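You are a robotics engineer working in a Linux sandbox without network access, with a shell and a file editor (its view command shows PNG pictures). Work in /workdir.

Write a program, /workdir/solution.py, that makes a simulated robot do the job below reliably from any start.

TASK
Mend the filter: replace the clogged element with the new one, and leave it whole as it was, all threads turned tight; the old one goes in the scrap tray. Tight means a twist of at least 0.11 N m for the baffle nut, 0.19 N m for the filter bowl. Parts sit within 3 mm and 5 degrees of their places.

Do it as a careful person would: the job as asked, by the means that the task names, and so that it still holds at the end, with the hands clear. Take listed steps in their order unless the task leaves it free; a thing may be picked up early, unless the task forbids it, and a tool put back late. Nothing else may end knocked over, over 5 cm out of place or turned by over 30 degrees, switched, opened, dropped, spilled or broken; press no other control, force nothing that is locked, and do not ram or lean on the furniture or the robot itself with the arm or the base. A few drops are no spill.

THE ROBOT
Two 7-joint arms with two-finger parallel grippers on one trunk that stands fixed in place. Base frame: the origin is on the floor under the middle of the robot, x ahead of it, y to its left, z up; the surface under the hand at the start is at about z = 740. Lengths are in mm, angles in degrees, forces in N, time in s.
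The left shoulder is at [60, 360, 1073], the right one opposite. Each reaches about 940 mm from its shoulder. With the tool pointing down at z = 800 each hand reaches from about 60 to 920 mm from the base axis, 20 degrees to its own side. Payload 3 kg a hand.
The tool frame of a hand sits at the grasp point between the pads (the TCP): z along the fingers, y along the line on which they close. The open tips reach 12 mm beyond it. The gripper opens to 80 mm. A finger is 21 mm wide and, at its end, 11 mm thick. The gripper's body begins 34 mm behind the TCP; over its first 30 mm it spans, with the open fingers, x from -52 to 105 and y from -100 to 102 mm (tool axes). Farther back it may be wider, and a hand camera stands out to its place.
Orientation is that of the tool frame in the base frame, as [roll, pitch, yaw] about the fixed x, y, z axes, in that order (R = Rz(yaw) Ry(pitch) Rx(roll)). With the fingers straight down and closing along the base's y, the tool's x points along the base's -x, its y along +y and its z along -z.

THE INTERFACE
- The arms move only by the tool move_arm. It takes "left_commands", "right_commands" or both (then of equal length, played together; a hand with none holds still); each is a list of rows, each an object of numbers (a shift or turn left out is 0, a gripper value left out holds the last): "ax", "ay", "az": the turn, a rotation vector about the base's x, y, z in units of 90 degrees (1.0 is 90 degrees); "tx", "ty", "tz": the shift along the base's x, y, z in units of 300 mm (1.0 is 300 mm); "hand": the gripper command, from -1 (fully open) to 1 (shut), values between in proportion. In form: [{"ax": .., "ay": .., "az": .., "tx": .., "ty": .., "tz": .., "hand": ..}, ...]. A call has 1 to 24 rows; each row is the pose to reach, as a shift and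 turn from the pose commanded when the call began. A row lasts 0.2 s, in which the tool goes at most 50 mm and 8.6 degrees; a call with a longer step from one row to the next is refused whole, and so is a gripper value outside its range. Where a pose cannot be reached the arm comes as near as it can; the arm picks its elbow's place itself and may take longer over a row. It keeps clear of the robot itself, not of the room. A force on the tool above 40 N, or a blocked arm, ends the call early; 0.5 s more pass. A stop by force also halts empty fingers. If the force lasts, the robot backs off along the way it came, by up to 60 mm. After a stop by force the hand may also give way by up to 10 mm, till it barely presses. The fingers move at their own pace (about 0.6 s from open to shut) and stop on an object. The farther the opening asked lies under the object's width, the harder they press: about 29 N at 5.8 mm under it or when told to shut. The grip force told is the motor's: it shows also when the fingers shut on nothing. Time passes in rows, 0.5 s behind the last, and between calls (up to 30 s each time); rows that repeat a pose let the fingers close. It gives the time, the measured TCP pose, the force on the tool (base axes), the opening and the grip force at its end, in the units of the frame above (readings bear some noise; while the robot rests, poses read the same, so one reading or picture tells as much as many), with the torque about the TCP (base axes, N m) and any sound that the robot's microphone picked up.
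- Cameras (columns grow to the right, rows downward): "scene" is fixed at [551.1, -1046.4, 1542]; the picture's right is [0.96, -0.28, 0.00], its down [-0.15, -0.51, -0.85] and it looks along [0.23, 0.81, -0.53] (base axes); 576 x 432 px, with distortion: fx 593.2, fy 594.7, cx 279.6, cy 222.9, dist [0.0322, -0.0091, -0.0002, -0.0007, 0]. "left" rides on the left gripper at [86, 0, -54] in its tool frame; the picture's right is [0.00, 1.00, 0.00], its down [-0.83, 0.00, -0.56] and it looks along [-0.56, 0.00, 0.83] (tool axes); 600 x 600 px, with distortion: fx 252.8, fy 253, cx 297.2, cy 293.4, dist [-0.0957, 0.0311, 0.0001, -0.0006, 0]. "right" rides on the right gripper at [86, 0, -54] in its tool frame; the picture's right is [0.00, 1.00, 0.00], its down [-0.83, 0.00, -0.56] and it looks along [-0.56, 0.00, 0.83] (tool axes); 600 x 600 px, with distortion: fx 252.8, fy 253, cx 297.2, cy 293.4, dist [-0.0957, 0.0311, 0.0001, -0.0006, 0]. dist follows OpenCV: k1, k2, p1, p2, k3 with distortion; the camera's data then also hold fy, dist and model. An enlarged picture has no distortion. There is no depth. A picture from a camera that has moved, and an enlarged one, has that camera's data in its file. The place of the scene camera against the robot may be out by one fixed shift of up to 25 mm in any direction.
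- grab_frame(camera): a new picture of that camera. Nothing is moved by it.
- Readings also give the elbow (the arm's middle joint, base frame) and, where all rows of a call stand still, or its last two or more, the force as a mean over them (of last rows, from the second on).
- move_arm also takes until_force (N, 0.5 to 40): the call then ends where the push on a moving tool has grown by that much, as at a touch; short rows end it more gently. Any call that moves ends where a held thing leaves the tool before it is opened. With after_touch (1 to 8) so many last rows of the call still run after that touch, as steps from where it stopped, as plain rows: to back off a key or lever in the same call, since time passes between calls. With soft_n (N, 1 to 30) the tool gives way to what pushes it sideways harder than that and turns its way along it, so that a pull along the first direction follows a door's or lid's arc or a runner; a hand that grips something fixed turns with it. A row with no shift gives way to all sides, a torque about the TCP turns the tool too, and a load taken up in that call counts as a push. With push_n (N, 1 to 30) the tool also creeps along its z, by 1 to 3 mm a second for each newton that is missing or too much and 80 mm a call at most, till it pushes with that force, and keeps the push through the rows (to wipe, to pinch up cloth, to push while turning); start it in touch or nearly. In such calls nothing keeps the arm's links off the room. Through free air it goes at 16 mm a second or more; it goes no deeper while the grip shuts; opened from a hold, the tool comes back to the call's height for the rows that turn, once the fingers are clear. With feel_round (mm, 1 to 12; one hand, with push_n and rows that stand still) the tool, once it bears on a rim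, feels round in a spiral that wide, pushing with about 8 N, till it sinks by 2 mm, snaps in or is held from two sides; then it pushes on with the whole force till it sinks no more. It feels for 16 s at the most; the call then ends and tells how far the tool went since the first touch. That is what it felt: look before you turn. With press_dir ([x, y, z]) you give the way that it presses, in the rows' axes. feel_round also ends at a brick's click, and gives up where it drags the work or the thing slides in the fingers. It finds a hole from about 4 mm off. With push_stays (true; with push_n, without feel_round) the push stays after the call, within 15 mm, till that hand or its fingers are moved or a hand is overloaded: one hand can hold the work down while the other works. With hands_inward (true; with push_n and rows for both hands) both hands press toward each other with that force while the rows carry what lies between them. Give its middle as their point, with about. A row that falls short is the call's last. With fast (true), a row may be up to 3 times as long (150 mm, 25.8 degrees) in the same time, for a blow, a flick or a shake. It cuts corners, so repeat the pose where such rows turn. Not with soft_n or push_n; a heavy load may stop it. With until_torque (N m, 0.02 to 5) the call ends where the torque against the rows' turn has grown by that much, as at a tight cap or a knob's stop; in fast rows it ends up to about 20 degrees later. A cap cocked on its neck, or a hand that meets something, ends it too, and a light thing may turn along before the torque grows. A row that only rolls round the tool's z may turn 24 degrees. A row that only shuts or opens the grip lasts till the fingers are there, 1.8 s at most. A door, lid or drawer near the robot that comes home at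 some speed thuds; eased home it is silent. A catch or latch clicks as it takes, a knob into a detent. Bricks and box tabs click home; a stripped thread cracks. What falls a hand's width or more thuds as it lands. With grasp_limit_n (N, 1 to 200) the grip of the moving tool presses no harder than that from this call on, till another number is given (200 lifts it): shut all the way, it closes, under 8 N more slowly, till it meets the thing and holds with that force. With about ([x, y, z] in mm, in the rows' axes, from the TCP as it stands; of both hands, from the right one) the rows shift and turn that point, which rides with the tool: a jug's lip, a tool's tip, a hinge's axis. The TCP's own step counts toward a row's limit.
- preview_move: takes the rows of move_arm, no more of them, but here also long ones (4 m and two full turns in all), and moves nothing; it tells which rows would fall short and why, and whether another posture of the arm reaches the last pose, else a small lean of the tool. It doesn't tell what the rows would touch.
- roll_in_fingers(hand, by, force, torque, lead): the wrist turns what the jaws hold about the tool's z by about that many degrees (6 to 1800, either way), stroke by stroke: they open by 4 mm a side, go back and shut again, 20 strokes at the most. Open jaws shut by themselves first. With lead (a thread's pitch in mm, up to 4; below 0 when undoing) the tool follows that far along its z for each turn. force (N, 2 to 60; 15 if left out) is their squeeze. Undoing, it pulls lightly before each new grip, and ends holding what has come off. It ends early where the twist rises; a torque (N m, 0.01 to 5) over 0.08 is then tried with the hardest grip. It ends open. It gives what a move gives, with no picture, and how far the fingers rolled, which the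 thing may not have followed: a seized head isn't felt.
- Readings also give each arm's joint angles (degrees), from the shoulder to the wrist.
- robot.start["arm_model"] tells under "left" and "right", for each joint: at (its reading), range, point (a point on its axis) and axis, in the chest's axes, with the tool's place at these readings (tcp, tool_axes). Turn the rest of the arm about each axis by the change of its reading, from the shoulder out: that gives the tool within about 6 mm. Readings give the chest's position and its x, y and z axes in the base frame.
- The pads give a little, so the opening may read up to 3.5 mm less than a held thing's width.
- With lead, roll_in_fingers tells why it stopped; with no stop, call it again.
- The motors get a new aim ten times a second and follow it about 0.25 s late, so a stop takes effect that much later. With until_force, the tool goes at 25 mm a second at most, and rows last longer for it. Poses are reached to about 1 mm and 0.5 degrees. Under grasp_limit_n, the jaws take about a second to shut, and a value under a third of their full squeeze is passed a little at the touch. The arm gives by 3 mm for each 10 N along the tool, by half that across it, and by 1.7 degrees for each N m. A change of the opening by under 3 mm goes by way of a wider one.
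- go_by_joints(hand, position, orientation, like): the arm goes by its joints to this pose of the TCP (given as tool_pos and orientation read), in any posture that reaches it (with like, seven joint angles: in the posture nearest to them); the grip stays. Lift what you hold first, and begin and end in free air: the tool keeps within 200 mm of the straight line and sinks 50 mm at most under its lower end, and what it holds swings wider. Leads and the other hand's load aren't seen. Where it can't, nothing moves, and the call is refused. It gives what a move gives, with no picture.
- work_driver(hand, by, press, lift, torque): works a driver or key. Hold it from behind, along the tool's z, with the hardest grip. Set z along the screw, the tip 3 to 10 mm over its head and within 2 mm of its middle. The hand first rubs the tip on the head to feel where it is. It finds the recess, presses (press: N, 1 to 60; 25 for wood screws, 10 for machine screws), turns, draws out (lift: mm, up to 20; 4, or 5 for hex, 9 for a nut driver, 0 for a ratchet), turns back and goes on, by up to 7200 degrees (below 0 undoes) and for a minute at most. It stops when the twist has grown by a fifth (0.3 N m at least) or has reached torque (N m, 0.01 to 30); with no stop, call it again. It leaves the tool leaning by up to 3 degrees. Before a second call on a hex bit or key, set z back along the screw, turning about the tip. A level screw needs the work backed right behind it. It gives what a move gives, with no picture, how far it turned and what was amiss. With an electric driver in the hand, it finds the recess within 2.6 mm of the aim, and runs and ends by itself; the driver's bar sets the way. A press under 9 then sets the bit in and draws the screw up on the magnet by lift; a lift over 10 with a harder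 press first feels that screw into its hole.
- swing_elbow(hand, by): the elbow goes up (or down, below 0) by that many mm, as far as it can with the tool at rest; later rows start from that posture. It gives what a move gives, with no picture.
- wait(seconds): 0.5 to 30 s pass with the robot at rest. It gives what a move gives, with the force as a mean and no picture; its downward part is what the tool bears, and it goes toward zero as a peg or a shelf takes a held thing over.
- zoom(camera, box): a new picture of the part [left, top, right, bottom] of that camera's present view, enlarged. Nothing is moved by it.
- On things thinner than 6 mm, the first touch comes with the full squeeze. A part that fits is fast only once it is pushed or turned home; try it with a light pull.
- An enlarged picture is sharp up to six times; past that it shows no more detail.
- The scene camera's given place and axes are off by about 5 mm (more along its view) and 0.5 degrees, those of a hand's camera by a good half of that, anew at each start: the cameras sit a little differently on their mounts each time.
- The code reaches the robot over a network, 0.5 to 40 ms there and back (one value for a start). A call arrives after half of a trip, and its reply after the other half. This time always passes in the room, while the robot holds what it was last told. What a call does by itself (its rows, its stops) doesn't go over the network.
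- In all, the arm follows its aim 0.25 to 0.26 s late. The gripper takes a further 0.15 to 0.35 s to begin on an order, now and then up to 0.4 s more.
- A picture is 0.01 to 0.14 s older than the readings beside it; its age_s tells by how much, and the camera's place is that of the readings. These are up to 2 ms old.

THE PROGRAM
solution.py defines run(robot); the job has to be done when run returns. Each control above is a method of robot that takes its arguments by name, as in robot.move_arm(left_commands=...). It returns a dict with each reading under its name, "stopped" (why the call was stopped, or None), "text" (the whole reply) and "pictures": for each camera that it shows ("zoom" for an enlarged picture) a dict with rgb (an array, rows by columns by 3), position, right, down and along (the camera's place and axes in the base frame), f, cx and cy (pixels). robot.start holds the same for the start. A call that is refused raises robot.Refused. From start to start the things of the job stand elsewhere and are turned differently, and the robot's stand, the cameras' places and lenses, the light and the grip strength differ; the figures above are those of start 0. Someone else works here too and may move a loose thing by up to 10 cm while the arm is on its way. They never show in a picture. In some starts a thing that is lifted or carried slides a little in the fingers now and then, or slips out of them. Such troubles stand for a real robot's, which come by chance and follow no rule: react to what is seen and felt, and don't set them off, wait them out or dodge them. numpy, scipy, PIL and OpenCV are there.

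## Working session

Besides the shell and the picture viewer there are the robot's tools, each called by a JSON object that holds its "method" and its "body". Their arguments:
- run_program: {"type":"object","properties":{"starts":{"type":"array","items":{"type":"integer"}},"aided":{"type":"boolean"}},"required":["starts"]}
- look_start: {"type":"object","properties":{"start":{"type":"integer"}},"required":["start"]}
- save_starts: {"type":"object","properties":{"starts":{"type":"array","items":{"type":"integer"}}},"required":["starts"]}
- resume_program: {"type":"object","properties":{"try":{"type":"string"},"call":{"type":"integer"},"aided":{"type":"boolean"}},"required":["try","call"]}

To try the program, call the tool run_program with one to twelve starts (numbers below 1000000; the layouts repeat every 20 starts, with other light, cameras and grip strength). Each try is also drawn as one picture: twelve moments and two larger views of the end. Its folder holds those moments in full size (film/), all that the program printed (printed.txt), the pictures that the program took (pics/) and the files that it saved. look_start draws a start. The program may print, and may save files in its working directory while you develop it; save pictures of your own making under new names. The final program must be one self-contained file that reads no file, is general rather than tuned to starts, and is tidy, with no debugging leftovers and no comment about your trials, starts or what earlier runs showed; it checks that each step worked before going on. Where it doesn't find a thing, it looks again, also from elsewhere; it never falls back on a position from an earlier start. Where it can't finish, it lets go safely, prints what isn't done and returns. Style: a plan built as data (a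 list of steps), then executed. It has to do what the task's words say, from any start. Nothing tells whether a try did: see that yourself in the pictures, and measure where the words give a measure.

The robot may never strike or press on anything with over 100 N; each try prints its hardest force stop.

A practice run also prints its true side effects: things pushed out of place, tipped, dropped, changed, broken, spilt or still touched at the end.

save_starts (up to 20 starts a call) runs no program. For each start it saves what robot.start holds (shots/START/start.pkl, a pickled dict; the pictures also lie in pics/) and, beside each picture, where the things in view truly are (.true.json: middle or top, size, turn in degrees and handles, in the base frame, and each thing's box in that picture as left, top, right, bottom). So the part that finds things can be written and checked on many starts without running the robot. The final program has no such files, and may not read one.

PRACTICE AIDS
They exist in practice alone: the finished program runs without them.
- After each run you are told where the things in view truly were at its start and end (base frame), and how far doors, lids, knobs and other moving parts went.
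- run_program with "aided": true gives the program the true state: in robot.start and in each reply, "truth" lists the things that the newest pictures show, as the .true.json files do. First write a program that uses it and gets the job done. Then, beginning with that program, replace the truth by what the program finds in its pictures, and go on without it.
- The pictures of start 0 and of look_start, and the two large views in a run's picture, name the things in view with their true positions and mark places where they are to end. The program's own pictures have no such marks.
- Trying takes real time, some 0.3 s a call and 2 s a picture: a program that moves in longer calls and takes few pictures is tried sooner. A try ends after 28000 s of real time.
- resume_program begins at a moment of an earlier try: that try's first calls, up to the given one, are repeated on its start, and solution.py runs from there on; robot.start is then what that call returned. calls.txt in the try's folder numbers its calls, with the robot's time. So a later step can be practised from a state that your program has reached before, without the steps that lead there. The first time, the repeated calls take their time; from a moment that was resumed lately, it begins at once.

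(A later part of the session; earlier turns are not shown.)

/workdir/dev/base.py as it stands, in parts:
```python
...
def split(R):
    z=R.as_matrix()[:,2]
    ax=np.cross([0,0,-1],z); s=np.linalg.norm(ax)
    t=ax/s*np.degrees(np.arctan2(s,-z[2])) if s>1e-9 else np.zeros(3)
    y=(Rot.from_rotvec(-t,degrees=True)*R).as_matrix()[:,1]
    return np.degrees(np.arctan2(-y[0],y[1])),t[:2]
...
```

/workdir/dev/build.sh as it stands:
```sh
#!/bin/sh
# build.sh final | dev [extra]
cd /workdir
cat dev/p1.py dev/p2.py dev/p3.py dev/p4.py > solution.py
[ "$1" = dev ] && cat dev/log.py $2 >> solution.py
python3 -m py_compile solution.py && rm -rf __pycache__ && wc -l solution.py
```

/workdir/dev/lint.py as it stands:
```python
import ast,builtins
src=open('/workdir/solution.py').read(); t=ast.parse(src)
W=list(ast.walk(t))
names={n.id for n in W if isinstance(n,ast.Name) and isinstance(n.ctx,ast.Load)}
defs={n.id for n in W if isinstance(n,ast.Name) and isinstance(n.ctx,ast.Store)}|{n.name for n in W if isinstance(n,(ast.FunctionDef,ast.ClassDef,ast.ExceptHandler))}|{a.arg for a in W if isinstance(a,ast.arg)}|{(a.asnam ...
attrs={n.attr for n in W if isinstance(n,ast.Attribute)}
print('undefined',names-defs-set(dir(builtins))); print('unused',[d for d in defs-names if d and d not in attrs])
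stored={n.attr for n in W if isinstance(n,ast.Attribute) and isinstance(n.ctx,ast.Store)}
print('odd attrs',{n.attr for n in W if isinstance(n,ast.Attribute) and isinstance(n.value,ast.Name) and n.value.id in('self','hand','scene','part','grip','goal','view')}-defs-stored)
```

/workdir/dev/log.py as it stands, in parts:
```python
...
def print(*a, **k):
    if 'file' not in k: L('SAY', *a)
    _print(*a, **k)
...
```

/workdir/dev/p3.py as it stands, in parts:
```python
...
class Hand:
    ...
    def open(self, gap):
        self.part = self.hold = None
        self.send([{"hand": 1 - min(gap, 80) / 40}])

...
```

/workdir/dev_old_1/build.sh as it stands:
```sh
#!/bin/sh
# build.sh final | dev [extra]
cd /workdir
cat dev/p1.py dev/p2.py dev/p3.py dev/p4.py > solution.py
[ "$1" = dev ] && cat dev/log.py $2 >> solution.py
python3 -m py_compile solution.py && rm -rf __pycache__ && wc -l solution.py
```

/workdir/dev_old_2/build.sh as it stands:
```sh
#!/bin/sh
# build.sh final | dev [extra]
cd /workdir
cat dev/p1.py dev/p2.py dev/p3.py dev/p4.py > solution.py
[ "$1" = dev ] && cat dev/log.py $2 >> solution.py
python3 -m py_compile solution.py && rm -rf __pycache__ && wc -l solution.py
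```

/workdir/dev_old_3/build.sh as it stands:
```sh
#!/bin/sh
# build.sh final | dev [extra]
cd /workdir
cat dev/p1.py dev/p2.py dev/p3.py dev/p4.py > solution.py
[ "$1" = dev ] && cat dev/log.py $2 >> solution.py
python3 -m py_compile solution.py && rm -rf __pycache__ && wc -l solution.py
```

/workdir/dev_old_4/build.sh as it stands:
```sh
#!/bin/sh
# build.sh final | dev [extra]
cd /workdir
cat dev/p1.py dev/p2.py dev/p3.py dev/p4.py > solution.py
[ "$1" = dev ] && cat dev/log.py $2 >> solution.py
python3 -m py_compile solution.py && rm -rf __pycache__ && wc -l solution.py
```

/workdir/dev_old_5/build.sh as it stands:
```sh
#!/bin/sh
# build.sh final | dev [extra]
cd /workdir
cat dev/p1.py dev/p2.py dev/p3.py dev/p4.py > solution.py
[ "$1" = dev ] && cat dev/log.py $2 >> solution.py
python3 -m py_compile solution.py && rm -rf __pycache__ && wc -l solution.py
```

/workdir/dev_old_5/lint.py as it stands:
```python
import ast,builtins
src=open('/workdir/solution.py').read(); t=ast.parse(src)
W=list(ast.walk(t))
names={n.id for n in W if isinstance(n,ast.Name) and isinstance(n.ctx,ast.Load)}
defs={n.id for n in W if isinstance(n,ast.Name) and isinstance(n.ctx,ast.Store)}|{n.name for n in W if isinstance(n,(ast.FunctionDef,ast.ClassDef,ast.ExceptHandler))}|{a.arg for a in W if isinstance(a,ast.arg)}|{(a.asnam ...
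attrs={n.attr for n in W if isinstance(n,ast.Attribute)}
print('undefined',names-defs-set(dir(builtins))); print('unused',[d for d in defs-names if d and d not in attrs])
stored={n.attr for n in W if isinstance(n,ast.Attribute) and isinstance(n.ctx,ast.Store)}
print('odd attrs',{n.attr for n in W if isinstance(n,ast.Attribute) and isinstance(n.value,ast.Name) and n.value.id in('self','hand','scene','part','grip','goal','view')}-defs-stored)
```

View /workdir/pics/z.png

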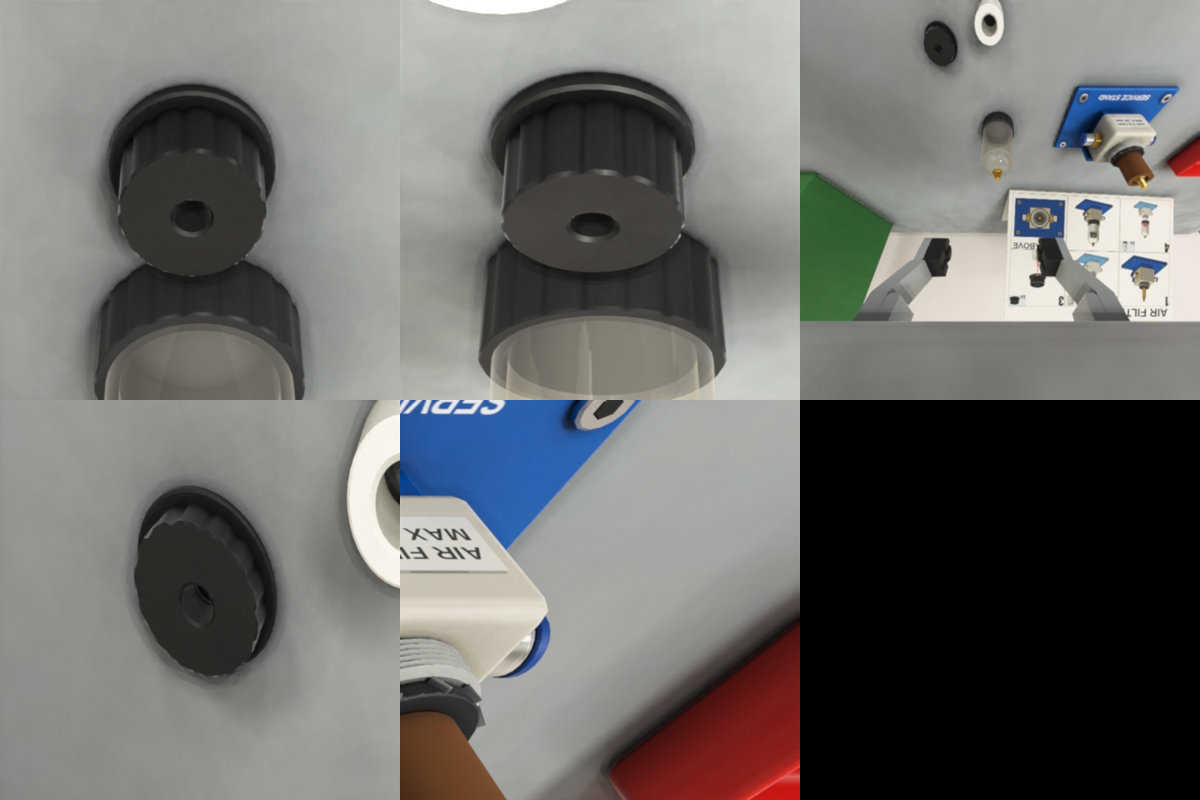

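```bash
cd /workdir; dev/build.sh final; python3 dev/lint.py; awk 'length>100' solution.py; cp solution.py final_v2.py
```

```text
1753 solution.py
undefined set()
unused ['run', '_']
odd attrs {'_replace'}
```

{"method": "run_program", "body": {"starts": [1040,1041,1042,1043,1044,1045,1046,1047,1048,1049,1050,1051]}}

```text
start 1040: the program ran to its end; ended at 503 s after 304 calls; force stops 0; side effects: none; picture: runs/034_start1040/film.png
truly, at the start (base frame, mm): new element middle [836.0, -291.0, 756.0], turned 19.0 degrees; baffle nut middle [765.0, -100.0, 856.0], turned -90.0 degrees; filter bowl middle [765.0, -100.0, 852.0], turned -90.0 degrees; clogged element middle [765.0, -100.0, 832.0], turned -90.0 degrees; scrap tray top [805.0, 120.0, 744.0], turned -90.0 degrees
truly, at the end (base frame, mm): new element middle [765.0, -100.0, 832.0], turned -31.0 degrees; baffle nut middle [765.0, -100.0, 856.0], turned 38.0 degrees; filter bowl middle [765.0, -100.0, 852.0], turned 141.0 degrees; clogged element middle [808.0, 116.0, 760.0], turned -46.0 degrees; scrap tray top [805.0, 120.0, 744.0], turned -90.0 degrees
The filter is mended.

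start 1041: the program ran to its end; ended at 495 s after 302 calls; force stops 0; side effects: none; picture: runs/034_start1041/film.png
truly, at the start (base frame, mm): new element middle [847.0, -281.0, 756.0], turned -88.0 degrees; baffle nut middle [765.0, -250.0, 856.0], turned -90.0 degrees; filter bowl middle [765.0, -250.0, 852.0], turned -90.0 degrees; clogged element middle [765.0, -250.0, 832.0], turned -90.0 degrees; scrap tray top [805.0, -30.0, 744.0], turned -90.0 degrees
truly, at the end (base frame, mm): new element middle [765.0, -250.0, 832.0], turned 172.0 degrees; baffle nut middle [765.0, -250.0, 856.0], turned 15.0 degrees; filter bowl middle [765.0, -250.0, 852.0], turned 130.0 degrees; clogged element middle [806.0, -29.0, 760.0], turned -139.0 degrees; scrap tray top [805.0, -30.0, 744.0], turned -90.0 degrees
The filter is mended.

start 1042: the program ran to its end; ended at 529 s after 306 calls; force stops 0; side effects: none; picture: runs/034_start1042/film.png
truly, at the start (base frame, mm): new element middle [818.0, -172.0, 756.0], turned -26.0 degrees; baffle nut middle [765.0, 0.0, 856.0], turned -90.0 degrees; filter bowl middle [765.0, 0.0, 852.0], turned -90.0 degrees; clogged element middle [765.0, 0.0, 832.0], turned -90.0 degrees; scrap tray top [805.0, 220.0, 744.0], turned -90.0 degrees
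truly, at the end (base frame, mm): new element middle [765.0, 0.0, 832.0], turned -106.0 degrees; baffle nut middle [765.0, 0.0, 856.0], turned -78.0 degrees; filter bowl middle [765.0, 0.0, 852.0], turned 133.0 degrees; clogged element middle [799.0, 219.0, 760.0], turned -30.0 degrees; scrap tray top [805.0, 220.0, 744.0], turned -90.0 degrees; scrap tray middle [805.0, 220.0, 757.0], turned -90.0 degrees
The filter is mended.

start 1043: the program ran to its end; ended at 499 s after 294 calls; force stops 0; side effects: none; picture: runs/034_start1043/film.png
truly, at the start (base frame, mm): new element middle [767.0, -306.0, 756.0], turned -76.0 degrees; baffle nut middle [765.0, -150.0, 856.0], turned -90.0 degrees; filter bowl middle [765.0, -150.0, 852.0], turned -90.0 degrees; clogged element middle [765.0, -150.0, 832.0], turned -90.0 degrees; scrap tray top [805.0, 70.0, 744.0], turned -90.0 degrees; scrap tray middle [805.0, 70.0, 757.0], turned -90.0 degrees
truly, at the end (base frame, mm): new element middle [765.0, -149.0, 832.0], turned -86.0 degrees; baffle nut middle [765.0, -150.0, 856.0], turned 24.0 degrees; filter bowl middle [765.0, -150.0, 852.0], turned 138.0 degrees; clogged element middle [808.0, 68.0, 760.0], turned -141.0 degrees; scrap tray top [805.0, 70.0, 744.0], turned -90.0 degrees
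The filter is mended.

start 1044: the program ran to its end; ended at 518 s after 305 calls; force stops 1, the hardest at 40 N; side effects: none; picture: runs/034_start1044/film.png
truly, at the start (base frame, mm): new element middle [795.0, -237.0, 756.0], turned -141.0 degrees; baffle nut middle [765.0, 50.0, 856.0], turned -90.0 degrees; filter bowl middle [765.0, 50.0, 852.0], turned -90.0 degrees; clogged element middle [765.0, 50.0, 832.0], turned -90.0 degrees; scrap tray top [805.0, 270.0, 744.0], turned -90.0 degrees
truly, at the end (base frame, mm): new element middle [765.0, 51.0, 832.0], turned -141.0 degrees; baffle nut middle [765.0, 50.0, 856.0], turned 13.0 degrees; filter bowl middle [765.0, 50.0, 852.0], turned 140.0 degrees; clogged element middle [806.0, 271.0, 760.0], turned -19.0 degrees; scrap tray top [805.0, 270.0, 744.0], turned -90.0 degrees; scrap tray middle [805.0, 270.0, 757.0], turned -90.0 degrees
The filter is mended.

start 1045: the program ran to its end; ended at 527 s after 317 calls; force stops 0; side effects: none; picture: runs/034_start1045/film.png
truly, at the start (base frame, mm): new element middle [774.0, -250.0, 756.0], turned -71.0 degrees; baffle nut middle [765.0, -100.0, 856.0], turned -90.0 degrees; filter bowl middle [765.0, -100.0, 852.0], turned -90.0 degrees; clogged element middle [765.0, -100.0, 832.0], turned -90.0 degrees; scrap tray top [805.0, 120.0, 744.0], turned -90.0 degrees; scrap tray middle [805.0, 120.0, 757.0], turned -90.0 degrees
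truly, at the end (base frame, mm): new element middle [765.0, -101.0, 832.0], turned -1.0 degrees; baffle nut middle [765.0, -100.0, 856.0], turned 24.0 degrees; filter bowl middle [765.0, -100.0, 852.0], turned 44.0 degrees; clogged element middle [803.0, 118.0, 760.0], turned -49.0 degrees; scrap tray top [805.0, 120.0, 744.0], turned -90.0 degrees
The filter is mended.

start 1046: the program ran to its end; ended at 529 s after 313 calls; force stops 0; side effects: none; picture: runs/034_start1046/film.png
truly, at the start (base frame, mm): new element middle [731.0, -219.0, 756.0], turned -64.0 degrees; baffle nut middle [765.0, 0.0, 856.0], turned -90.0 degrees; filter bowl middle [765.0, 0.0, 852.0], turned -90.0 degrees; clogged element middle [765.0, 0.0, 832.0], turned -90.0 degrees; scrap tray top [805.0, 220.0, 744.0], turned -90.0 degrees
truly, at the end (base frame, mm): new element middle [765.0, -1.0, 832.0], turned -65.0 degrees; baffle nut middle [765.0, 0.0, 856.0], turned 128.0 degrees; filter bowl middle [765.0, 0.0, 852.0], turned 95.0 degrees; clogged element middle [802.0, 216.0, 760.0], turned -28.0 degrees; scrap tray top [805.0, 220.0, 744.0], turned -90.0 degrees; scrap tray middle [805.0, 220.0, 757.0], turned -90.0 degrees
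set the filter bowl aside: the filter bowl slipped out of the fingers
put the baffle nut on: the baffle nut slipped out of the fingers
The filter is mended.

start 1047: the program ran to its end; ended at 501 s after 302 calls; force stops 0; side effects: none; picture: runs/034_start1047/film.png
truly, at the start (base frame, mm): new element middle [663.0, 48.0, 756.0], turned 0.0 degrees; baffle nut middle [765.0, 0.0, 856.0], turned -90.0 degrees; filter bowl middle [765.0, 0.0, 852.0], turned -90.0 degrees; clogged element middle [765.0, 0.0, 832.0], turned -90.0 degrees; scrap tray top [805.0, 220.0, 744.0], turned -90.0 degrees
truly, at the end (base frame, mm): new element middle [765.0, -1.0, 832.0], turned 40.0 degrees; baffle nut middle [765.0, 0.0, 856.0], turned 43.0 degrees; filter bowl middle [765.0, 0.0, 852.0], turned 134.0 degrees; clogged element middle [801.0, 218.0, 760.0], turned -40.0 degrees; scrap tray top [805.0, 220.0, 744.0], turned -90.0 degrees; scrap tray middle [805.0, 220.0, 757.0], turned -90.0 degrees
The filter is mended.

start 1048: the program ran to its end; ended at 540 s after 331 calls; force stops 0; side effects: none; picture: runs/034_start1048/film.png
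truly, at the start (base frame, mm): new element middle [773.0, -197.0, 756.0], turned -153.0 degrees; baffle nut middle [765.0, 0.0, 856.0], turned -90.0 degrees; filter bowl middle [765.0, 0.0, 852.0], turned -90.0 degrees; clogged element middle [765.0, 0.0, 832.0], turned -90.0 degrees; scrap tray top [805.0, 220.0, 744.0], turned -90.0 degrees
truly, at the end (base frame, mm): new element middle [765.0, -1.0, 832.0], turned 147.0 degrees; baffle nut middle [765.0, 0.0, 856.0], turned -157.0 degrees; filter bowl middle [765.0, 0.0, 852.0], turned 134.0 degrees; clogged element middle [803.0, 221.0, 760.0], turned -61.0 degrees; scrap tray top [805.0, 220.0, 744.0], turned -90.0 degrees; scrap tray middle [805.0, 220.0, 757.0], turned -90.0 degrees
put the clogged element in the scrap tray: the clogged element slipped out of the fingers
The filter is mended.

start 1049: the program ran to its end; ended at 477 s after 286 calls; force stops 0; side effects: none; picture: runs/034_start1049/film.png
truly, at the start (base frame, mm): new element middle [767.0, -259.0, 756.0], turned -118.0 degrees; baffle nut middle [765.0, -150.0, 856.0], turned -90.0 degrees; filter bowl middle [765.0, -150.0, 852.0], turned -90.0 degrees; clogged element middle [765.0, -150.0, 832.0], turned -90.0 degrees; scrap tray top [805.0, 70.0, 744.0], turned -90.0 degrees; scrap tray middle [805.0, 70.0, 757.0], turned -90.0 degrees
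truly, at the end (base frame, mm): new element middle [765.0, -151.0, 832.0], turned -130.0 degrees; baffle nut middle [765.0, -150.0, 856.0], turned -34.0 degrees; filter bowl middle [765.0, -150.0, 852.0], turned 136.0 degrees; clogged element middle [805.0, 70.0, 760.0], turned -140.0 degrees; scrap tray top [805.0, 70.0, 744.0], turned -90.0 degrees
The filter is mended.

start 1050: the program ran to its end; ended at 493 s after 296 calls; force stops 0; side effects: none; picture: runs/034_start1050/film.png
truly, at the start (base frame, mm): new element middle [834.0, -226.0, 756.0], turned -20.0 degrees; baffle nut middle [765.0, -50.0, 856.0], turned -90.0 degrees; filter bowl middle [765.0, -50.0, 852.0], turned -90.0 degrees; clogged element middle [765.0, -50.0, 832.0], turned -90.0 degrees; scrap tray top [805.0, 170.0, 744.0], turned -90.0 degrees; scrap tray middle [805.0, 170.0, 757.0], turned -90.0 degrees
truly, at the end (base frame, mm): new element middle [765.0, -50.0, 832.0], turned -89.0 degrees; baffle nut middle [765.0, -50.0, 856.0], turned 122.0 degrees; filter bowl middle [765.0, -50.0, 852.0], turned 139.0 degrees; clogged element middle [804.0, 168.0, 760.0], turned -30.0 degrees; scrap tray top [805.0, 170.0, 744.0], turned -90.0 degrees
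The filter is mended.

start 1051: the program ran to its end; ended at 495 s after 296 calls; force stops 0; side effects: none; picture: runs/034_start1051/film.png
truly, at the start (base frame, mm): new element middle [725.0, -232.0, 756.0], turned -131.0 degrees; baffle nut middle [765.0, -50.0, 856.0], turned -90.0 degrees; filter bowl middle [765.0, -50.0, 852.0], turned -90.0 degrees; clogged element middle [765.0, -50.0, 832.0], turned -90.0 degrees; scrap tray top [805.0, 170.0, 744.0], turned -90.0 degrees; scrap tray middle [805.0, 170.0, 757.0], turned -90.0 degrees
truly, at the end (base frame, mm): new element middle [765.0, -49.0, 832.0], turned -101.0 degrees; baffle nut middle [765.0, -50.0, 856.0], turned -148.0 degrees; filter bowl middle [765.0, -50.0, 852.0], turned 138.0 degrees; clogged element middle [804.0, 170.0, 760.0], turned -30.0 degrees; scrap tray top [805.0, 170.0, 744.0], turned -90.0 degrees
The filter is mended.
```

```bash
cd /workdir; ls runs/034_start1044 runs/034_start1044/film; head -5 runs/034_start1044/calls.txt; grep -n -i "stop\|force" runs/034_start1044/calls.txt | cut -c1-240 | head -60; cat runs/034_start1044/printed.txt
```

```text
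runs/034_start1044:
calls.txt
film
film.png
pics
printed.txt
solution.py

runs/034_start1044/film:
00_0s.png
01_24s.png
02_51s.png
03_78s.png
04_101s.png
05_132s.png
06_170s.png
07_214s.png
08_274s.png
09_342s.png
10_425s.png
11_518s.png
1 1.8 s move_arm
2 3.5 s move_arm
3 3.6 s zoom
4 3.7 s zoom
5 6.6 s zoom
The filter is mended.
```

View /workdir/runs/034_start1044/film.png

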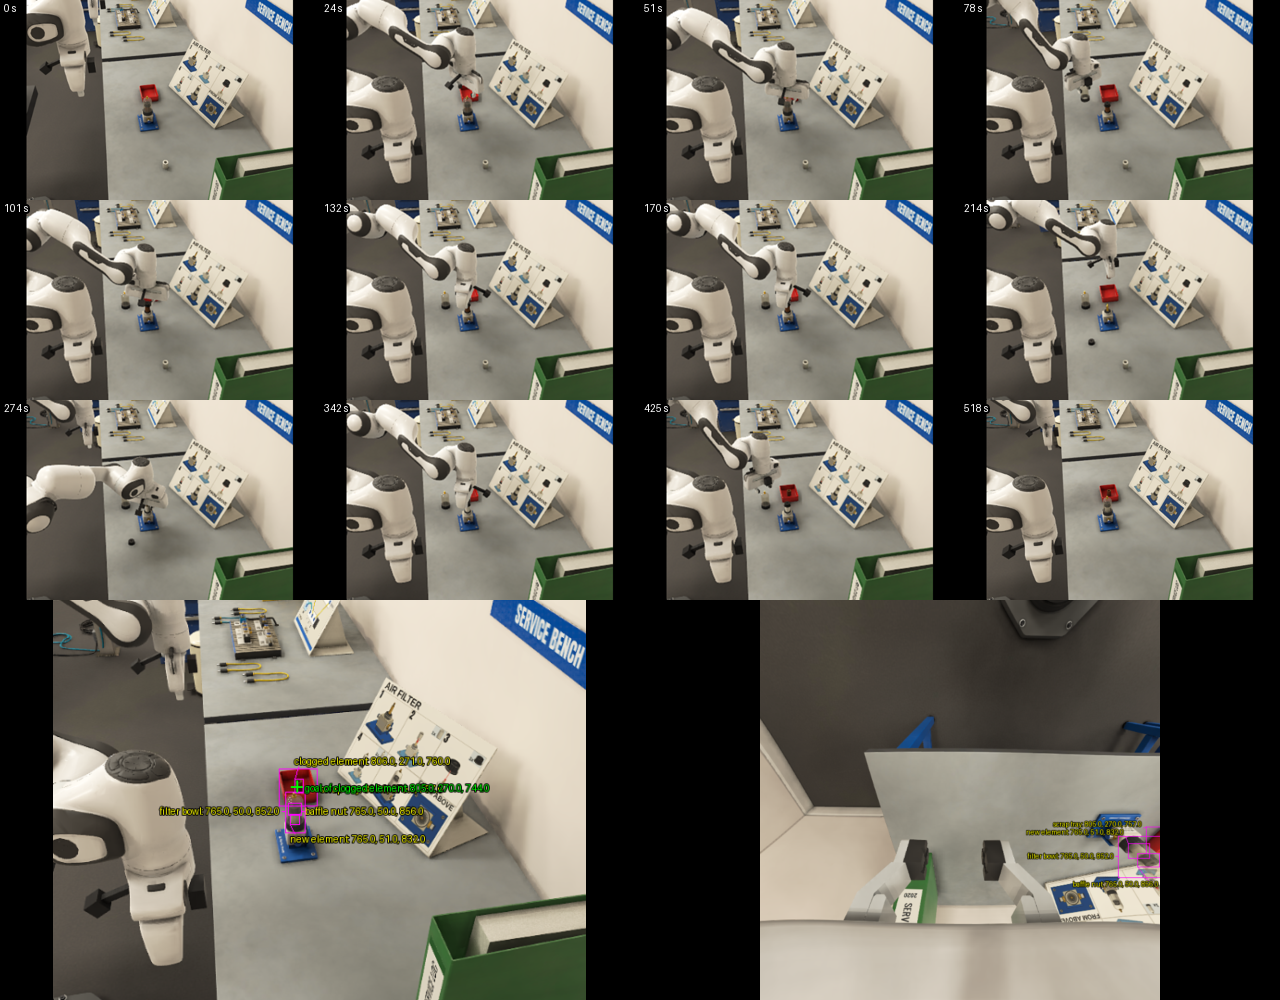

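```bash
cd /workdir; dev/build.sh dev
```

```text
1823 solution.py
```

{"method": "run_program", "body": {"starts": [1044,1045], "aided": true}}

```text
start 1044: the program ran to its end; ended at 537 s after 315 calls; force stops 0; side effects: none; picture: runs/035_start1044/film.png
truly, at the start (base frame, mm): new element middle [795.0, -237.0, 756.0], turned -141.0 degrees; baffle nut middle [765.0, 50.0, 856.0], turned -90.0 degrees; filter bowl middle [765.0, 50.0, 852.0], turned -90.0 degrees; clogged element middle [765.0, 50.0, 832.0], turned -90.0 degrees; scrap tray top [805.0, 270.0, 744.0], turned -90.0 degrees
truly, at the end (base frame, mm): new element middle [764.0, 50.0, 832.0], turned -141.0 degrees; baffle nut middle [765.0, 50.0, 856.0], turned 23.0 degrees; filter bowl middle [765.0, 50.0, 852.0], turned 135.0 degrees; clogged element middle [806.0, 272.0, 760.0], turned -19.0 degrees; scrap tray top [805.0, 270.0, 744.0], turned -90.0 degrees; scrap tray middle [805.0, 270.0, 757.0], turned -90.0 degrees
The filter is mended.

start 1045: the program ran to its end; ended at 540 s after 326 calls; force stops 0; side effects: none; picture: runs/035_start1045/film.png
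truly, at the start (base frame, mm): new element middle [774.0, -250.0, 756.0], turned -71.0 degrees; baffle nut middle [765.0, -100.0, 856.0], turned -90.0 degrees; filter bowl middle [765.0, -100.0, 852.0], turned -90.0 degrees; clogged element middle [765.0, -100.0, 832.0], turned -90.0 degrees; scrap tray top [805.0, 120.0, 744.0], turned -90.0 degrees; scrap tray middle [805.0, 120.0, 757.0], turned -90.0 degrees
truly, at the end (base frame, mm): new element middle [765.0, -100.0, 832.0], turned -70.0 degrees; baffle nut middle [765.0, -100.0, 856.0], turned 78.0 degrees; filter bowl middle [765.0, -100.0, 852.0], turned 30.0 degrees; clogged element middle [803.0, 116.0, 760.0], turned -48.0 degrees; scrap tray top [805.0, 120.0, 744.0], turned -90.0 degrees
The filter is mended.
```

```bash
cd /workdir; cp final_v2.py solution.py; grep -n "stopped" runs/035_start1044/log.txt | cut -c1-330
```

```text
44:  82.6   . 46 l 12  {'until_force': 4} [670.3, 194.7, 808.3] [-180.0, 0.2, 120.2] F [0.3, -0.1, -0.1] T 0.02 gap 40.5 stopped in row 8 (left hand): the force on the tool changed by as much as was asked; the commanded pose now lies on the row's line, as far along as the tool got
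90: 168.2   . 91 l 7  {'until_force': 6} [765.1, 50.1, 872.1] [179.9, -0.3, -113.4] F [-4.8, -1.6, -0.8] T 0.01 gap 25.5 stopped in row 5 (left hand): the force on the tool changed by as much as was asked; the commanded pose now lies on the row's line, as far along as the tool got
104: 190.6   . 103 l 12  {'until_force': 4} [671.9, -73.8, 757.3] [179.9, 0.3, 99.8] F [0.3, 0.0, -0.8] T 0.0 gap 25.5 stopped in row 9 (left hand): the force on the tool changed by as much as was asked; the commanded pose now lies on the row's line, as far along as the tool got
125: 225.7   . 125 l 12  {'until_force': 4} [806.9, 271.6, 769.0] [179.9, 0.0, 179.6] F [0.2, 0.2, -0.6] T -0.01 gap 21.9 stopped in row 7 (left hand): the force on the tool changed by as much as was asked; the commanded pose now lies on the row's line, as far along as the tool got
151: 274.2   . 151 r 24  {'until_force': 5} [765.6, 51.2, 867.0] [-179.7, 11.9, -119.8] F [-0.9, -0.8, -0.5] T 0.01 gap 21.8 stopped in row 12 (right hand): the force on the tool changed by as much as was asked; the commanded pose now lies on the row's line, as far along as the tool got
154: 280.9   . 153 r 3  {'push_n': 8, 'feel_round': 4, 'press_dir': [0, 0, -1]} [764.7, 50.4, 838.6] [-179.9, 12.5, -119.9] F [0.9, 0.1, 0.7] T -0.02 gap 21.8 the right tool went since the first touch: [-0.7, -0.9, 0.0] | stopped in row 3 (right hand): it sank and bears again, or is held from two sides; the commanded pose is now
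184: 323.0   . 180 l 9  {'until_force': 5} [765.6, 49.6, 875.8] [-179.8, -0.4, 110.4] F [0.2, 0.8, 0.4] T 0.0 gap 25.9 stopped in row 8 (left hand): the force on the tool changed by as much as was asked; the commanded pose now lies on the row's line, as far along as the tool got
187: 328.7   . 182 l 3  {'push_n': 8, 'feel_round': 4, 'press_dir': [0, 0, -1]} [764.7, 50.9, 871.8] [-179.9, -0.3, 110.3] F [-0.3, 0.5, -0.2] T -0.02 gap 25.9 the left tool went since the first touch: [-0.9, 1.1, -3.9] | stopped in row 3 (left hand): it sank and bears again, or is held from two sides; the commanded pose is now 
279: 463.1   . 268 l 6  {'until_force': 5} [764.8, 52.0, 878.5] [-179.9, 0.0, 110.0] F [-1.4, -0.2, 0.5] T 0.02 gap 40.3 stopped in row 5 (left hand): the force on the tool changed by as much as was asked; the commanded pose now lies on the row's line, as far along as the tool got
```

```bash
cd /workdir; python3 - <<'E'
import difflib
def load(r):
    L=[l.split() for l in open(f'runs/{r}/calls.txt')]; t=0; o=[]
    for l in L: o.append((int(l[0]),float(l[1]),round(float(l[1])-t,1),l[3])); t=float(l[1])
    return o
a=load('034_start1044')
print(' '.join('%d:%s%.1f%s'%(n,{'move_arm':'','zoom':'z','preview_move':'p'}[k],d,'(t=%d)'%t if n%10==0 else '') for n,t,d,k in a))
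print()
a=load('035_start1044')
print(' '.join('%d:%s%.1f%s'%(n,{'move_arm':'','zoom':'z','preview_move':'p'}[k],d,'(t=%d)'%t if n%10==0 else '') for n,t,d,k in a))
E
awk '$1>=255 && $1<=340' runs/035_start1044/log.txt | cut -c1-230
```

```text
1:1.8 2:1.7 3:z0.1 4:z0.1 5:z2.9 6:z0.1 7:z0.5 8:z0.2 9:z0.2 10:z1.2(t=8) 11:3.1 12:5.1 13:z0.0 14:3.6 15:z0.1 16:3.6 17:z0.1 18:1.8 19:0.7 20:3.2(t=30) 21:0.9 22:z0.1 23:1.2 24:2.0 25:3.0 26:1.6 27:3.1 28:1.2 29:3.1 30:1.7(t=48) 31:3.1 32:1.4 33:3.2 34:1.7 35:3.1 36:1.1 37:3.3 38:1.6 39:3.3 40:1.9(t=71) 41:1.1 42:5.3 43:z0.0 44:1.0 45:1.3 46:2.3 47:0.9 48:1.2 49:z0.1 50:3.0(t=87) 51:1.5 52:0.8 53:0.7 54:0.9 55:z0.1 56:1.1 57:1.9 58:1.8 59:1.1 60:3.1(t=100) 61:1.6 62:3.1 63:1.2 64:3.1 65:1.1 66:3.2 67:1.1 68:3.2 69:1.5 70:3.2(t=123) 71:1.1 72:3.2 73:1.1 74:3.3 75:1.1 76:3.3 77:1.1 78:3.4 79:1.1 80:3.1(t=145) 81:1.6 82:3.1 83:1.2 84:3.1 85:1.9 86:3.1 87:1.2 88:3.2 89:1.5 90:0.8(t=165) 91:1.1 92:3.1 93:1.2 94:3.2 95:1.9 96:1.2 97:4.8 98:z0.0 99:1.0 100:1.3(t=184) 101:2.3 102:0.9 103:1.9 104:z0.0 105:z2.3 106:z0.1 107:2.9 108:z0.1 109:p5.1 110:2.5(t=202) 111:1.1 112:0.7 113:1.0 114:0.9 115:1.0 116:0.9 117:1.7 118:1.2 119:3.3 120:z0.0(t=214) 121:1.6 122:2.3 123:2.2 124:1.2 125:1.5 126:z0.0 127:6.0 128:p0.1 129:3.6 130:z0.0(t=232) 131:3.5 132:z0.1 133:3.4 134:z0.1 135:4.5 136:1.3 137:z0.1 138:2.3 139:z0.1 140:1.7(t=250) 141:0.9 142:1.0 143:0.9 144:1.8 145:1.1 146:3.8 147:0.8 148:0.9 149:1.0 150:0.9(t=263) 151:3.4 152:z0.0 153:6.3 154:1.1 155:1.3 156:1.2 157:4.0 158:3.1 159:0.8 160:0.7(t=285) 161:0.9 162:1.0 163:0.9 164:z0.1 165:p0.5 166:2.0 167:1.3 168:z0.1 169:3.4 170:z0.1(t=295) 171:3.2 172:1.0 173:0.9 174:1.9 175:1.2 176:3.0 177:1.0 178:0.9 179:1.9 180:z0.1(t=310) 181:6.9 182:1.4 183:1.2 184:1.1 185:0.8 186:0.7 187:0.9 188:1.0 189:z0.0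 190:1.3(t=325) 191:2.0 192:1.5 193:1.2 194:3.1 195:1.6 196:3.1 197:1.1 198:3.2 199:1.5 200:3.2(t=347) 201:1.1 202:3.1 203:1.5 204:3.1 205:1.2 206:3.1 207:1.6 208:3.1 209:1.3 210:3.2(t=369) 211:1.4 212:3.2 213:0.9 214:3.1 215:1.6 216:3.1 217:1.1 218:3.2 219:1.1 220:3.3(t=391) 221:1.2 222:2.7 223:1.9 224:2.7 225:1.1 226:0.8 227:0.7 228:0.8 229:0.7 230:0.8(t=404) 231:0.7 232:0.7 233:0.8 234:0.7 235:0.7 236:0.8 237:0.7 238:1.1 239:1.2 240:2.3(t=414) 241:z0.1 242:p0.5 243:1.9 244:1.1 245:z0.1 246:2.6 247:z0.1 248:2.6 249:0.9 250:1.0(t=425) 251:0.9 252:2.5 253:1.7 254:3.1 255:1.0 256:0.9 257:5.3 258:1.7 259:z0.0 260:1.4(t=444) 261:1.6 262:1.6 263:0.9 264:0.7 265:0.9 266:0.9 267:1.0 268:0.9 269:z0.0 270:1.2(t=453) 271:1.9 272:3.0 273:1.6 274:3.2 275:1.4 276:3.1 277:1.7 278:4.0 279:2.0 280:3.3(t=478) 281:1.6 282:3.2 283:1.8 284:3.2 285:1.6 286:2.8 287:1.5 288:2.7 289:1.7 290:0.7(t=499) 291:0.7 292:0.8 293:0.7 294:0.8 295:0.7 296:0.7 297:1.6 298:1.5 299:3.2 300:0.9(t=511) 301:0.9 302:1.0 303:z0.0 304:3.6 305:0.7

1:1.8 2:1.7 3:z0.1 4:z0.1 5:z2.5 6:z0.1 7:z0.4 8:z0.2 9:z0.3 10:z1.1(t=8) 11:z1.1 12:3.1 13:4.9 14:z0.1 15:3.6 16:z0.0 17:3.7 18:z0.0 19:1.7 20:0.8(t=27) 21:3.1 22:z0.0 23:1.2 24:2.0 25:3.0 26:1.6 27:3.2 28:1.5 29:3.1 30:1.7(t=47) 31:3.3 32:1.1 33:3.2 34:1.6 35:3.3 36:1.5 37:3.2 38:1.8 39:3.2 40:1.9(t=71) 41:1.1 42:5.1 43:z0.0 44:1.0 45:1.4 46:2.2 47:1.4 48:1.3 49:z0.0 50:2.5(t=87) 51:1.6 52:0.7 53:0.8 54:0.9 55:1.0 56:0.9 57:z0.0 58:1.1 59:2.0 60:1.7(t=98) 61:1.1 62:3.2 63:1.9 64:3.1 65:1.3 66:3.2 67:1.4 68:3.2 69:1.2 70:3.1(t=121) 71:1.6 72:3.1 73:1.2 74:3.1 75:1.9 76:3.1 77:1.1 78:3.2 79:1.5 80:3.2(t=144) 81:1.1 82:3.2 83:1.5 84:3.2 85:1.1 86:3.1 87:1.9 88:3.1 89:1.2 90:3.1(t=166) 91:1.5 92:0.7 93:1.6 94:3.1 95:1.2 96:3.2 97:1.9 98:1.2 99:4.8 100:z0.1(t=186) 101:0.9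 102:1.4 103:2.3 104:1.1 105:1.9 106:z0.0 107:z2.9 108:z0.2 109:2.9 110:z0.0(t=199) 111:p5.2 112:2.7 113:0.9 114:0.7 115:1.0 116:0.9 117:0.9 118:1.0 119:1.7 120:1.7(t=216) 121:3.4 122:z0.0 123:1.6 124:2.4 125:2.0 126:1.1 127:1.6 128:z0.1 129:8.6 130:p0.1(t=237) 131:3.6 132:z0.0 133:3.9 134:z0.1 135:3.7 136:z0.0 137:4.6 138:1.2 139:z0.0 140:2.9(t=257) 141:z0.0 142:2.2 143:1.0 144:0.9 145:0.9 146:1.8 147:1.6 148:3.9 149:0.7 150:1.0(t=271) 151:3.0 152:z0.0 153:6.7 154:1.4 155:1.3 156:1.9 157:4.7 158:3.5 159:0.7 160:0.8(t=295) 161:0.9 162:1.0 163:0.9 164:z0.0 165:p0.5 166:2.2 167:1.2 168:z0.1 169:4.4 170:z0.1(t=306) 171:3.1 172:0.9 173:1.0 174:0.9 175:2.0 176:1.6 177:2.9 178:1.0 179:0.9 180:2.2(t=323) 181:z0.0 182:5.7 183:1.4 184:1.2 185:0.9 186:0.7 187:0.8 188:0.9 189:1.0 190:0.9(t=336) 191:z0.0 192:1.4 193:1.9 194:1.5 195:1.2 196:3.9 197:2.1 198:3.2 199:1.3 200:3.1(t=356) 201:1.6 202:3.2 203:1.1 204:3.1 205:1.5 206:3.1 207:1.0 208:3.9 209:1.8 210:3.2(t=379) 211:1.1 212:3.2 213:1.4 214:3.1 215:1.2 216:3.1 217:1.6 218:3.1 219:1.2 220:3.1(t=401) 221:1.1 222:3.2 223:1.1 224:2.9 225:1.1 226:2.8 227:1.0 228:0.7 229:0.8 230:0.7(t=417) 231:0.8 232:0.7 233:1.5 234:0.7 235:0.8 236:0.7 237:0.7 238:0.8 239:0.7 240:0.7(t=425) 241:0.8 242:0.7 243:0.7 244:0.8 245:1.9 246:1.1 247:1.7 248:1.0 249:z0.0 250:p0.5(t=434) 251:1.9 252:0.9 253:z0.1 254:2.3 255:z0.1 256:2.4 257:1.0 258:1.1 259:1.0 260:2.5(t=447) 261:1.6 262:3.1 263:1.0 264:0.9 265:0.9 266:1.0 267:5.3 268:1.6 269:z0.0 270:1.4(t=464) 271:1.5 272:1.1 273:0.8 274:0.7 275:1.0 276:0.9 277:0.9 278:z0.1 279:1.3 280:1.9(t=474) 281:3.0 282:1.6 283:3.2 284:1.4 285:3.1 286:1.7 287:3.1 288:1.9 289:3.1 290:1.6(t=498) 291:3.2 292:1.1 293:3.2 294:1.6 295:2.7 296:1.5 297:2.7 298:1.7 299:0.7 300:1.5(t=518) 301:0.7 302:0.8 303:0.7 304:0.7 305:0.8 306:0.7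 307:2.1 308:1.6 309:2.9 310:0.9(t=530) 311:1.0 312:0.9 313:z0.1 314:3.4 315:1.4
 257.2   . 140 r 5   [794.8, -237.5, 803.9] [179.7, 12.0, -120.2] F [-0.3, -0.1, -0.7] T 0.01 gap 42.9 
 257.2 examine new element pic 141 0.62 at [ 795.3 -235.8  756. ] tip 0 err [0.3 1.2 0. ] truetilt 0 cpu 1.3
 259.4   . 142 r 2   [794.5, -236.5, 787.8] [179.7, 12.1, -120.2] F [0.0, 0.4, 0.1] T -0.02 gap 42.9 
 260.4   . 143 r 2   [795.4, -236.5, 790.3] [-179.8, 12.2, -120.1] F [-0.1, 0.0, 0.0] T 0.0 gap 42.9 
 261.3   . 144 r 2   [794.0, -236.7, 789.5] [179.8, 11.7, -119.9] F [0.5, -0.5, 0.3] T 0.01 gap 42.9 
 262.2   . 145 r 2   [794.9, -236.9, 789.6] [-179.7, 11.9, -119.8] F [-0.4, 0.1, -0.4] T -0.01 gap 42.9 
 264.0   . 146 r 6  {'until_force': 6} [795.8, -236.2, 762.9] [-179.7, 11.9, -119.8] F [1.0, 0.4, 0.4] T 0.02 gap 42.9 
 265.6   . 147 r 1 H1.00  [795.8, -236.4, 763.0] [-179.7, 11.9, -119.8] F [-0.7, -0.4, 0.0] T 0.0 gap 21.8 
 269.5   . 148 r 15   [763.7, 48.4, 902.0] [-179.6, 11.8, -119.8] F [0.0, -0.7, -0.7] T 0.01 gap 21.8 
 270.2   . 149 r 1   [763.6, 48.8, 895.0] [-179.7, 11.9, -119.8] F [0.2, -0.2, 1.3] T -0.03 gap 21.8 
 271.2   . 150 r 2   [764.4, 50.2, 894.3] [-179.7, 11.9, -119.8] F [-0.2, 0.4, 0.9] T 0.0 gap 21.8 
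 274.2   . 151 r 24  {'until_force': 5} [765.6, 51.2, 867.0] [-179.7, 11.9, -119.8] F [-0.9, -0.8, -0.5] T 0.01 gap 21.8 stopped in row 12 (right hand): the force on the tool changed by as much as was asked; the commanded pose now
 274.2 height_on_filter new element pic 152 0.77 rise 28.40 (array([765.,  51., 860.]), 0) cpu 0.2
 274.2 is_down False foot 27.1 true (array([765.,  51., 860.]), 0) cpu 0.2
 280.9   . 153 r 3  {'push_n': 8, 'feel_round': 4, 'press_dir': [0, 0, -1]} [764.7, 50.4, 838.6] [-179.9, 12.5, -119.9] F [0.9, 0.1, 0.7] T -0.02 gap 21.8 the right tool went since the first touch: [-0.7, -0.9, 0.0] | stopped in r
 280.9 is_down True foot -1.3 true (array([764.,  50., 832.]), 0) cpu 0.0
 282.3   . 154 r 1 H0.16  [764.7, 50.4, 838.6] [-179.9, 12.5, -119.9] F [0.0, 0.5, 0.9] T 0.01 gap 34.0 
 283.6   . 155 r 4   [765.2, 50.5, 876.7] [180.0, 12.5, -119.9] F [0.1, 0.1, 0.2] T 0.02 gap 34.0 
 285.5   . 156 l 1 H-0.07  [520.0, 399.6, 1019.7] [179.9, 0.1, -179.9] F [-0.5, -0.2, 1.0] T -0.04 gap 42.8 
 290.2   . 157 r 16   [521.0, -398.8, 1020.2] [180.0, 0.0, 179.9] F [0.4, -0.6, -0.9] T -0.03 gap 34.0 
 293.7   . 158 l 13   [767.1, 50.4, 874.5] [179.9, -0.2, 111.3] F [0.4, 0.7, -0.5] T -0.03 gap 42.8 
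 294.4   . 159 l 1   [767.8, 49.9, 874.2] [179.9, -0.2, 111.4] F [-1.0, -0.7, 0.8] T 0.0 gap 42.8 
 295.2   . 160 l 1   [767.8, 50.0, 874.3] [179.9, -0.2, 111.4] F [0.0, -0.1, -0.8] T 0.0 gap 42.8 
 296.1   . 161 l 2   [764.9, 50.6, 875.9] [-179.8, 0.2, 111.4] F [0.1, 0.6, -0.3] T -0.01 gap 42.8 
 297.1   . 162 l 2   [763.7, 50.1, 876.8] [-179.8, 0.2, 111.4] F [0.3, 0.6, 0.8] T 0.01 gap 42.8 
 298.0   . 163 l 2   [763.7, 50.1, 876.9] [179.5, 0.0, 111.4] F [-1.2, 0.0, 0.0] T 0.01 gap 42.8 
 298.0 height_on_filter new element pic 164 0.81 rise -1.00 (array([764.,  50., 832.]), 0) cpu 0.1
 298.0 STEP put the baffle nut on
 298.0 can_reach True [670.6 -71.3 757.5 -90.    0. ] [764.6  50.9 871.5 -70.    0. ] cpu 0.0
 298.0 choose_grip left [670.6 -71.3 757.5 -90.    0. ] slant -0 (14, 0, 46, 0) -> filter [764.6  50.9] cpu 0.3
 300.7   . 166 l 6   [670.2, -71.4, 872.5] [179.4, -0.3, 89.9] F [0.3, 0.4, -0.4] T 0.0 gap 42.8 
 301.9   . 167 l 1 H-0.15  [670.0, -71.7, 872.5] [179.5, -0.2, 89.9] F [0.6, -0.7, 0.8] T -0.02 gap 45.7 
 301.9 examine baffle nut pic 168 0.64 at [670.6 -70.6 748. ] tip 0 err [-0.4  1.4  0. ] truetilt 0 cpu 2.9
 306.4   . 169 l 5   [669.7, -71.4, 803.2] [179.5, -0.2, 89.9] F [1.1, 0.7, 0.3] T -0.01 gap 45.7 
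 306.4 examine baffle nut pic 170 0.71 at [670.9 -71.2 748. ] tip 0 err [-0.1  0.8  0. ] truetilt 0 cpu 2.2
 309.6   . 171 l 2   [669.6, -71.0, 788.2] [179.5, -0.2, 89.9] F [-0.5, -0.2, -0.4] T 0.01 gap 45.7 
 310.5   . 172 l 2   [669.4, -71.9, 788.0] [-179.9, 0.2, 89.9] F [0.0, 0.9, -0.7] T -0.05 gap 45.7 
 311.5   . 173 l 2   [671.4, -71.1, 789.6] [-179.9, 0.2, 89.9] F [1.1, -0.1, 0.0] T 0.04 gap 45.7 
 312.4   . 174 l 2   [671.3, -71.4, 788.6] [-180.0, -0.3, 89.9] F [-0.4, 0.4, -0.4] T 0.0 gap 45.7 
 314.4   . 175 l 7  {'until_force': 6} [671.3, -71.1, 758.6] [-180.0, -0.3, 89.9] F [0.2, -0.2, 0.8] T 0.01 gap 45.7 
 316.0   . 176 l 1 H1.00  [671.3, -71.0, 758.4] [-180.0, -0.3, 89.9] F [-0.8, 0.4, -0.1] T 0.01 gap 25.9 
 318.9   . 177 l 11   [766.0, 50.2, 911.9] [179.9, -0.2, 109.9] F [0.4, -0.2, 0.0] T 0.01 gap 25.9 
 319.9   . 178 l 2   [765.6, 50.5, 888.9] [179.7, -0.2, 109.9] F [-0.2, 0.6, -0.8] T 0.01 gap 25.9 
 320.8   . 179 l 2   [765.5, 50.5, 887.9] [179.8, -0.2, 109.9] F [0.2, 0.0, 0.5] T -0.03 gap 25.9 
 323.0   . 180 l 9  {'until_force': 5} [765.6, 49.6, 875.8] [-179.8, -0.4, 110.4] F [0.2, 0.8, 0.4] T 0.0 gap 25.9 stopped in row 8 (left hand): the force on the tool changed by as much as was asked; the commanded pose now lies on
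 323.0 height_on_filter baffle nut pic 181 0.79 rise 9.20 (array([766.,  49., 865.]), 0) cpu 0.2
 323.0 is_down False foot 4.3 true (array([766.,  49., 865.]), 0) cpu 0.2
 328.7   . 182 l 3  {'push_n': 8, 'feel_round': 4, 'press_dir': [0, 0, -1]} [764.7, 50.9, 871.8] [-179.9, -0.3, 110.3] F [-0.3, 0.5, -0.2] T -0.02 gap 25.9 the left tool went since the first touch: [-0.9, 1.1, -3.9] | stopped in r
 328.7 is_down True foot 0.3 true (array([765.,  50., 862.]), 0) cpu 0.0
 330.1   . 183 l 1 H0.05  [764.8, 50.7, 871.1] [-179.9, -0.3, 110.3] F [0.5, 0.3, 0.5] T 0.01 gap 37.8 
 331.3   . 184 l 3   [765.6, 50.8, 898.2] [-179.9, -0.2, 110.3] F [0.1, 0.0, -0.4] T 0.03 gap 37.8 
 332.2   . 185 l 1 H-0.15  [765.5, 50.9, 898.1] [-179.9, -0.2, 110.3] F [-0.2, 0.9, -1.0] T 0.02 gap 45.9 
 332.9   . 186 l 1   [765.4, 50.8, 891.3] [-179.9, -0.3, 110.3] F [-0.2, 0.2, 0.7] T 0.0 gap 45.9 
 333.7   . 187 l 1   [765.3, 49.7, 891.7] [-179.9, -0.3, 111.2] F [-0.7, -0.4, 1.1] T 0.02 gap 45.9 
 334.6   . 188 l 2   [765.7, 50.5, 893.1] [179.9, 0.4, 111.2] F [0.0, -1.0, -0.7] T 0.01 gap 45.9 
 335.6   . 189 l 2   [765.6, 50.1, 892.1] [-179.9, 0.0, 111.2] F [0.2, -0.3, 0.1] T 0.02 gap 45.9 
 336.5   . 190 l 2   [765.5, 50.1, 891.8] [-179.9, 0.0, 111.2] F [-0.2, -0.8, 0.1] T 0.02 gap 45.9 
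 336.5 height_on_filter baffle nut pic 191 0.80 rise 4.60 (array([765.,  50., 862.]), 0) cpu 0.2
 336.5 STEP screw the baffle nut tight
 337.9   . 192 l 1 H0.05  [764.3, 50.3, 891.9] [-179.9, 0.0, 111.2] F [0.3, 0.9, -0.2] T 0.01 gap 38.0 
 339.8   . 193 l 7   [764.7, 49.4, 892.4] [-179.8, -0.1, -113.0] F [0.0, 0.3, 0.2] T -0.06 gap 38.0 
```

```bash
cd /workdir; cat > solution.py <<'E'
def run(robot):
    print(robot.start["stopped"])
    print("\n".join(l for l in robot.start["text"].split("\n") if "joint" not in l and "chest" not in l and "elbow" not in l))
E
```

```text
(no output)
```

{"method": "resume_program", "body": {"try": "034_start1044", "call": 153}}

```text
start 1044: the program ran to its end; ended at 283 s after 0 calls; force stops 0; side effects: af new is still touched; picture: runs/036_start1044/film.png
truly, at the start (base frame, mm): new element middle [795.0, -237.0, 756.0], turned -141.0 degrees; baffle nut middle [765.0, 50.0, 856.0], turned -90.0 degrees; filter bowl middle [765.0, 50.0, 852.0], turned -90.0 degrees; clogged element middle [765.0, 50.0, 832.0], turned -90.0 degrees; scrap tray top [805.0, 270.0, 744.0], turned -90.0 degrees
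truly, at the end (base frame, mm): new element middle [765.0, 50.0, 832.0], turned -142.0 degrees; baffle nut middle [670.0, -74.0, 748.0], turned 26.0 degrees; filter bowl middle [669.0, 195.0, 790.0], turned 145.0 degrees; clogged element middle [806.0, 270.0, 760.0], turned -19.0 degrees; scrap tray top [805.0, 270.0, 744.0], turned -90.0 degrees; scrap tray middle [805.0, 270.0, 757.0], turned -90.0 degrees; leaflet middle [1094.0, 174.0, 873.0], turned -71.0 degrees
stopped in row 3 (right hand): it sank and bears again, or is held from two sides; the commanded pose is now the measured one
time_s: 282.6
left_tool_pos: [518.4, 401.3, 1019.2]
left_orientation: [-180.0, 0.1, -179.8]
left_wrist_force: [0.2, 0.3, -0.5]
left_mean force: [0.01, -0.09, 0.01]
left_wrist_torque: [0.03, -0.02, 0.0]
left_finger_gap: 33.8
left_gripper_force: 0.0
right_tool_pos: [764.9, 51.2, 839.0]
right_orientation: [179.8, 11.9, -120.6]
right_wrist_force: [-0.7, -0.3, -0.1]
right_mean force: [1.93, 0.21, 5.51]
right_wrist_torque: [0.02, -0.01, 0.0]
right_finger_gap: 22.0
right_gripper_force: 27.7
the right tool went since the first touch: [0.3, 0.5, 0.0]
stopped in row 3 (right hand): it sank and bears again, or is held from two sides; the commanded pose is now the measured one
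```

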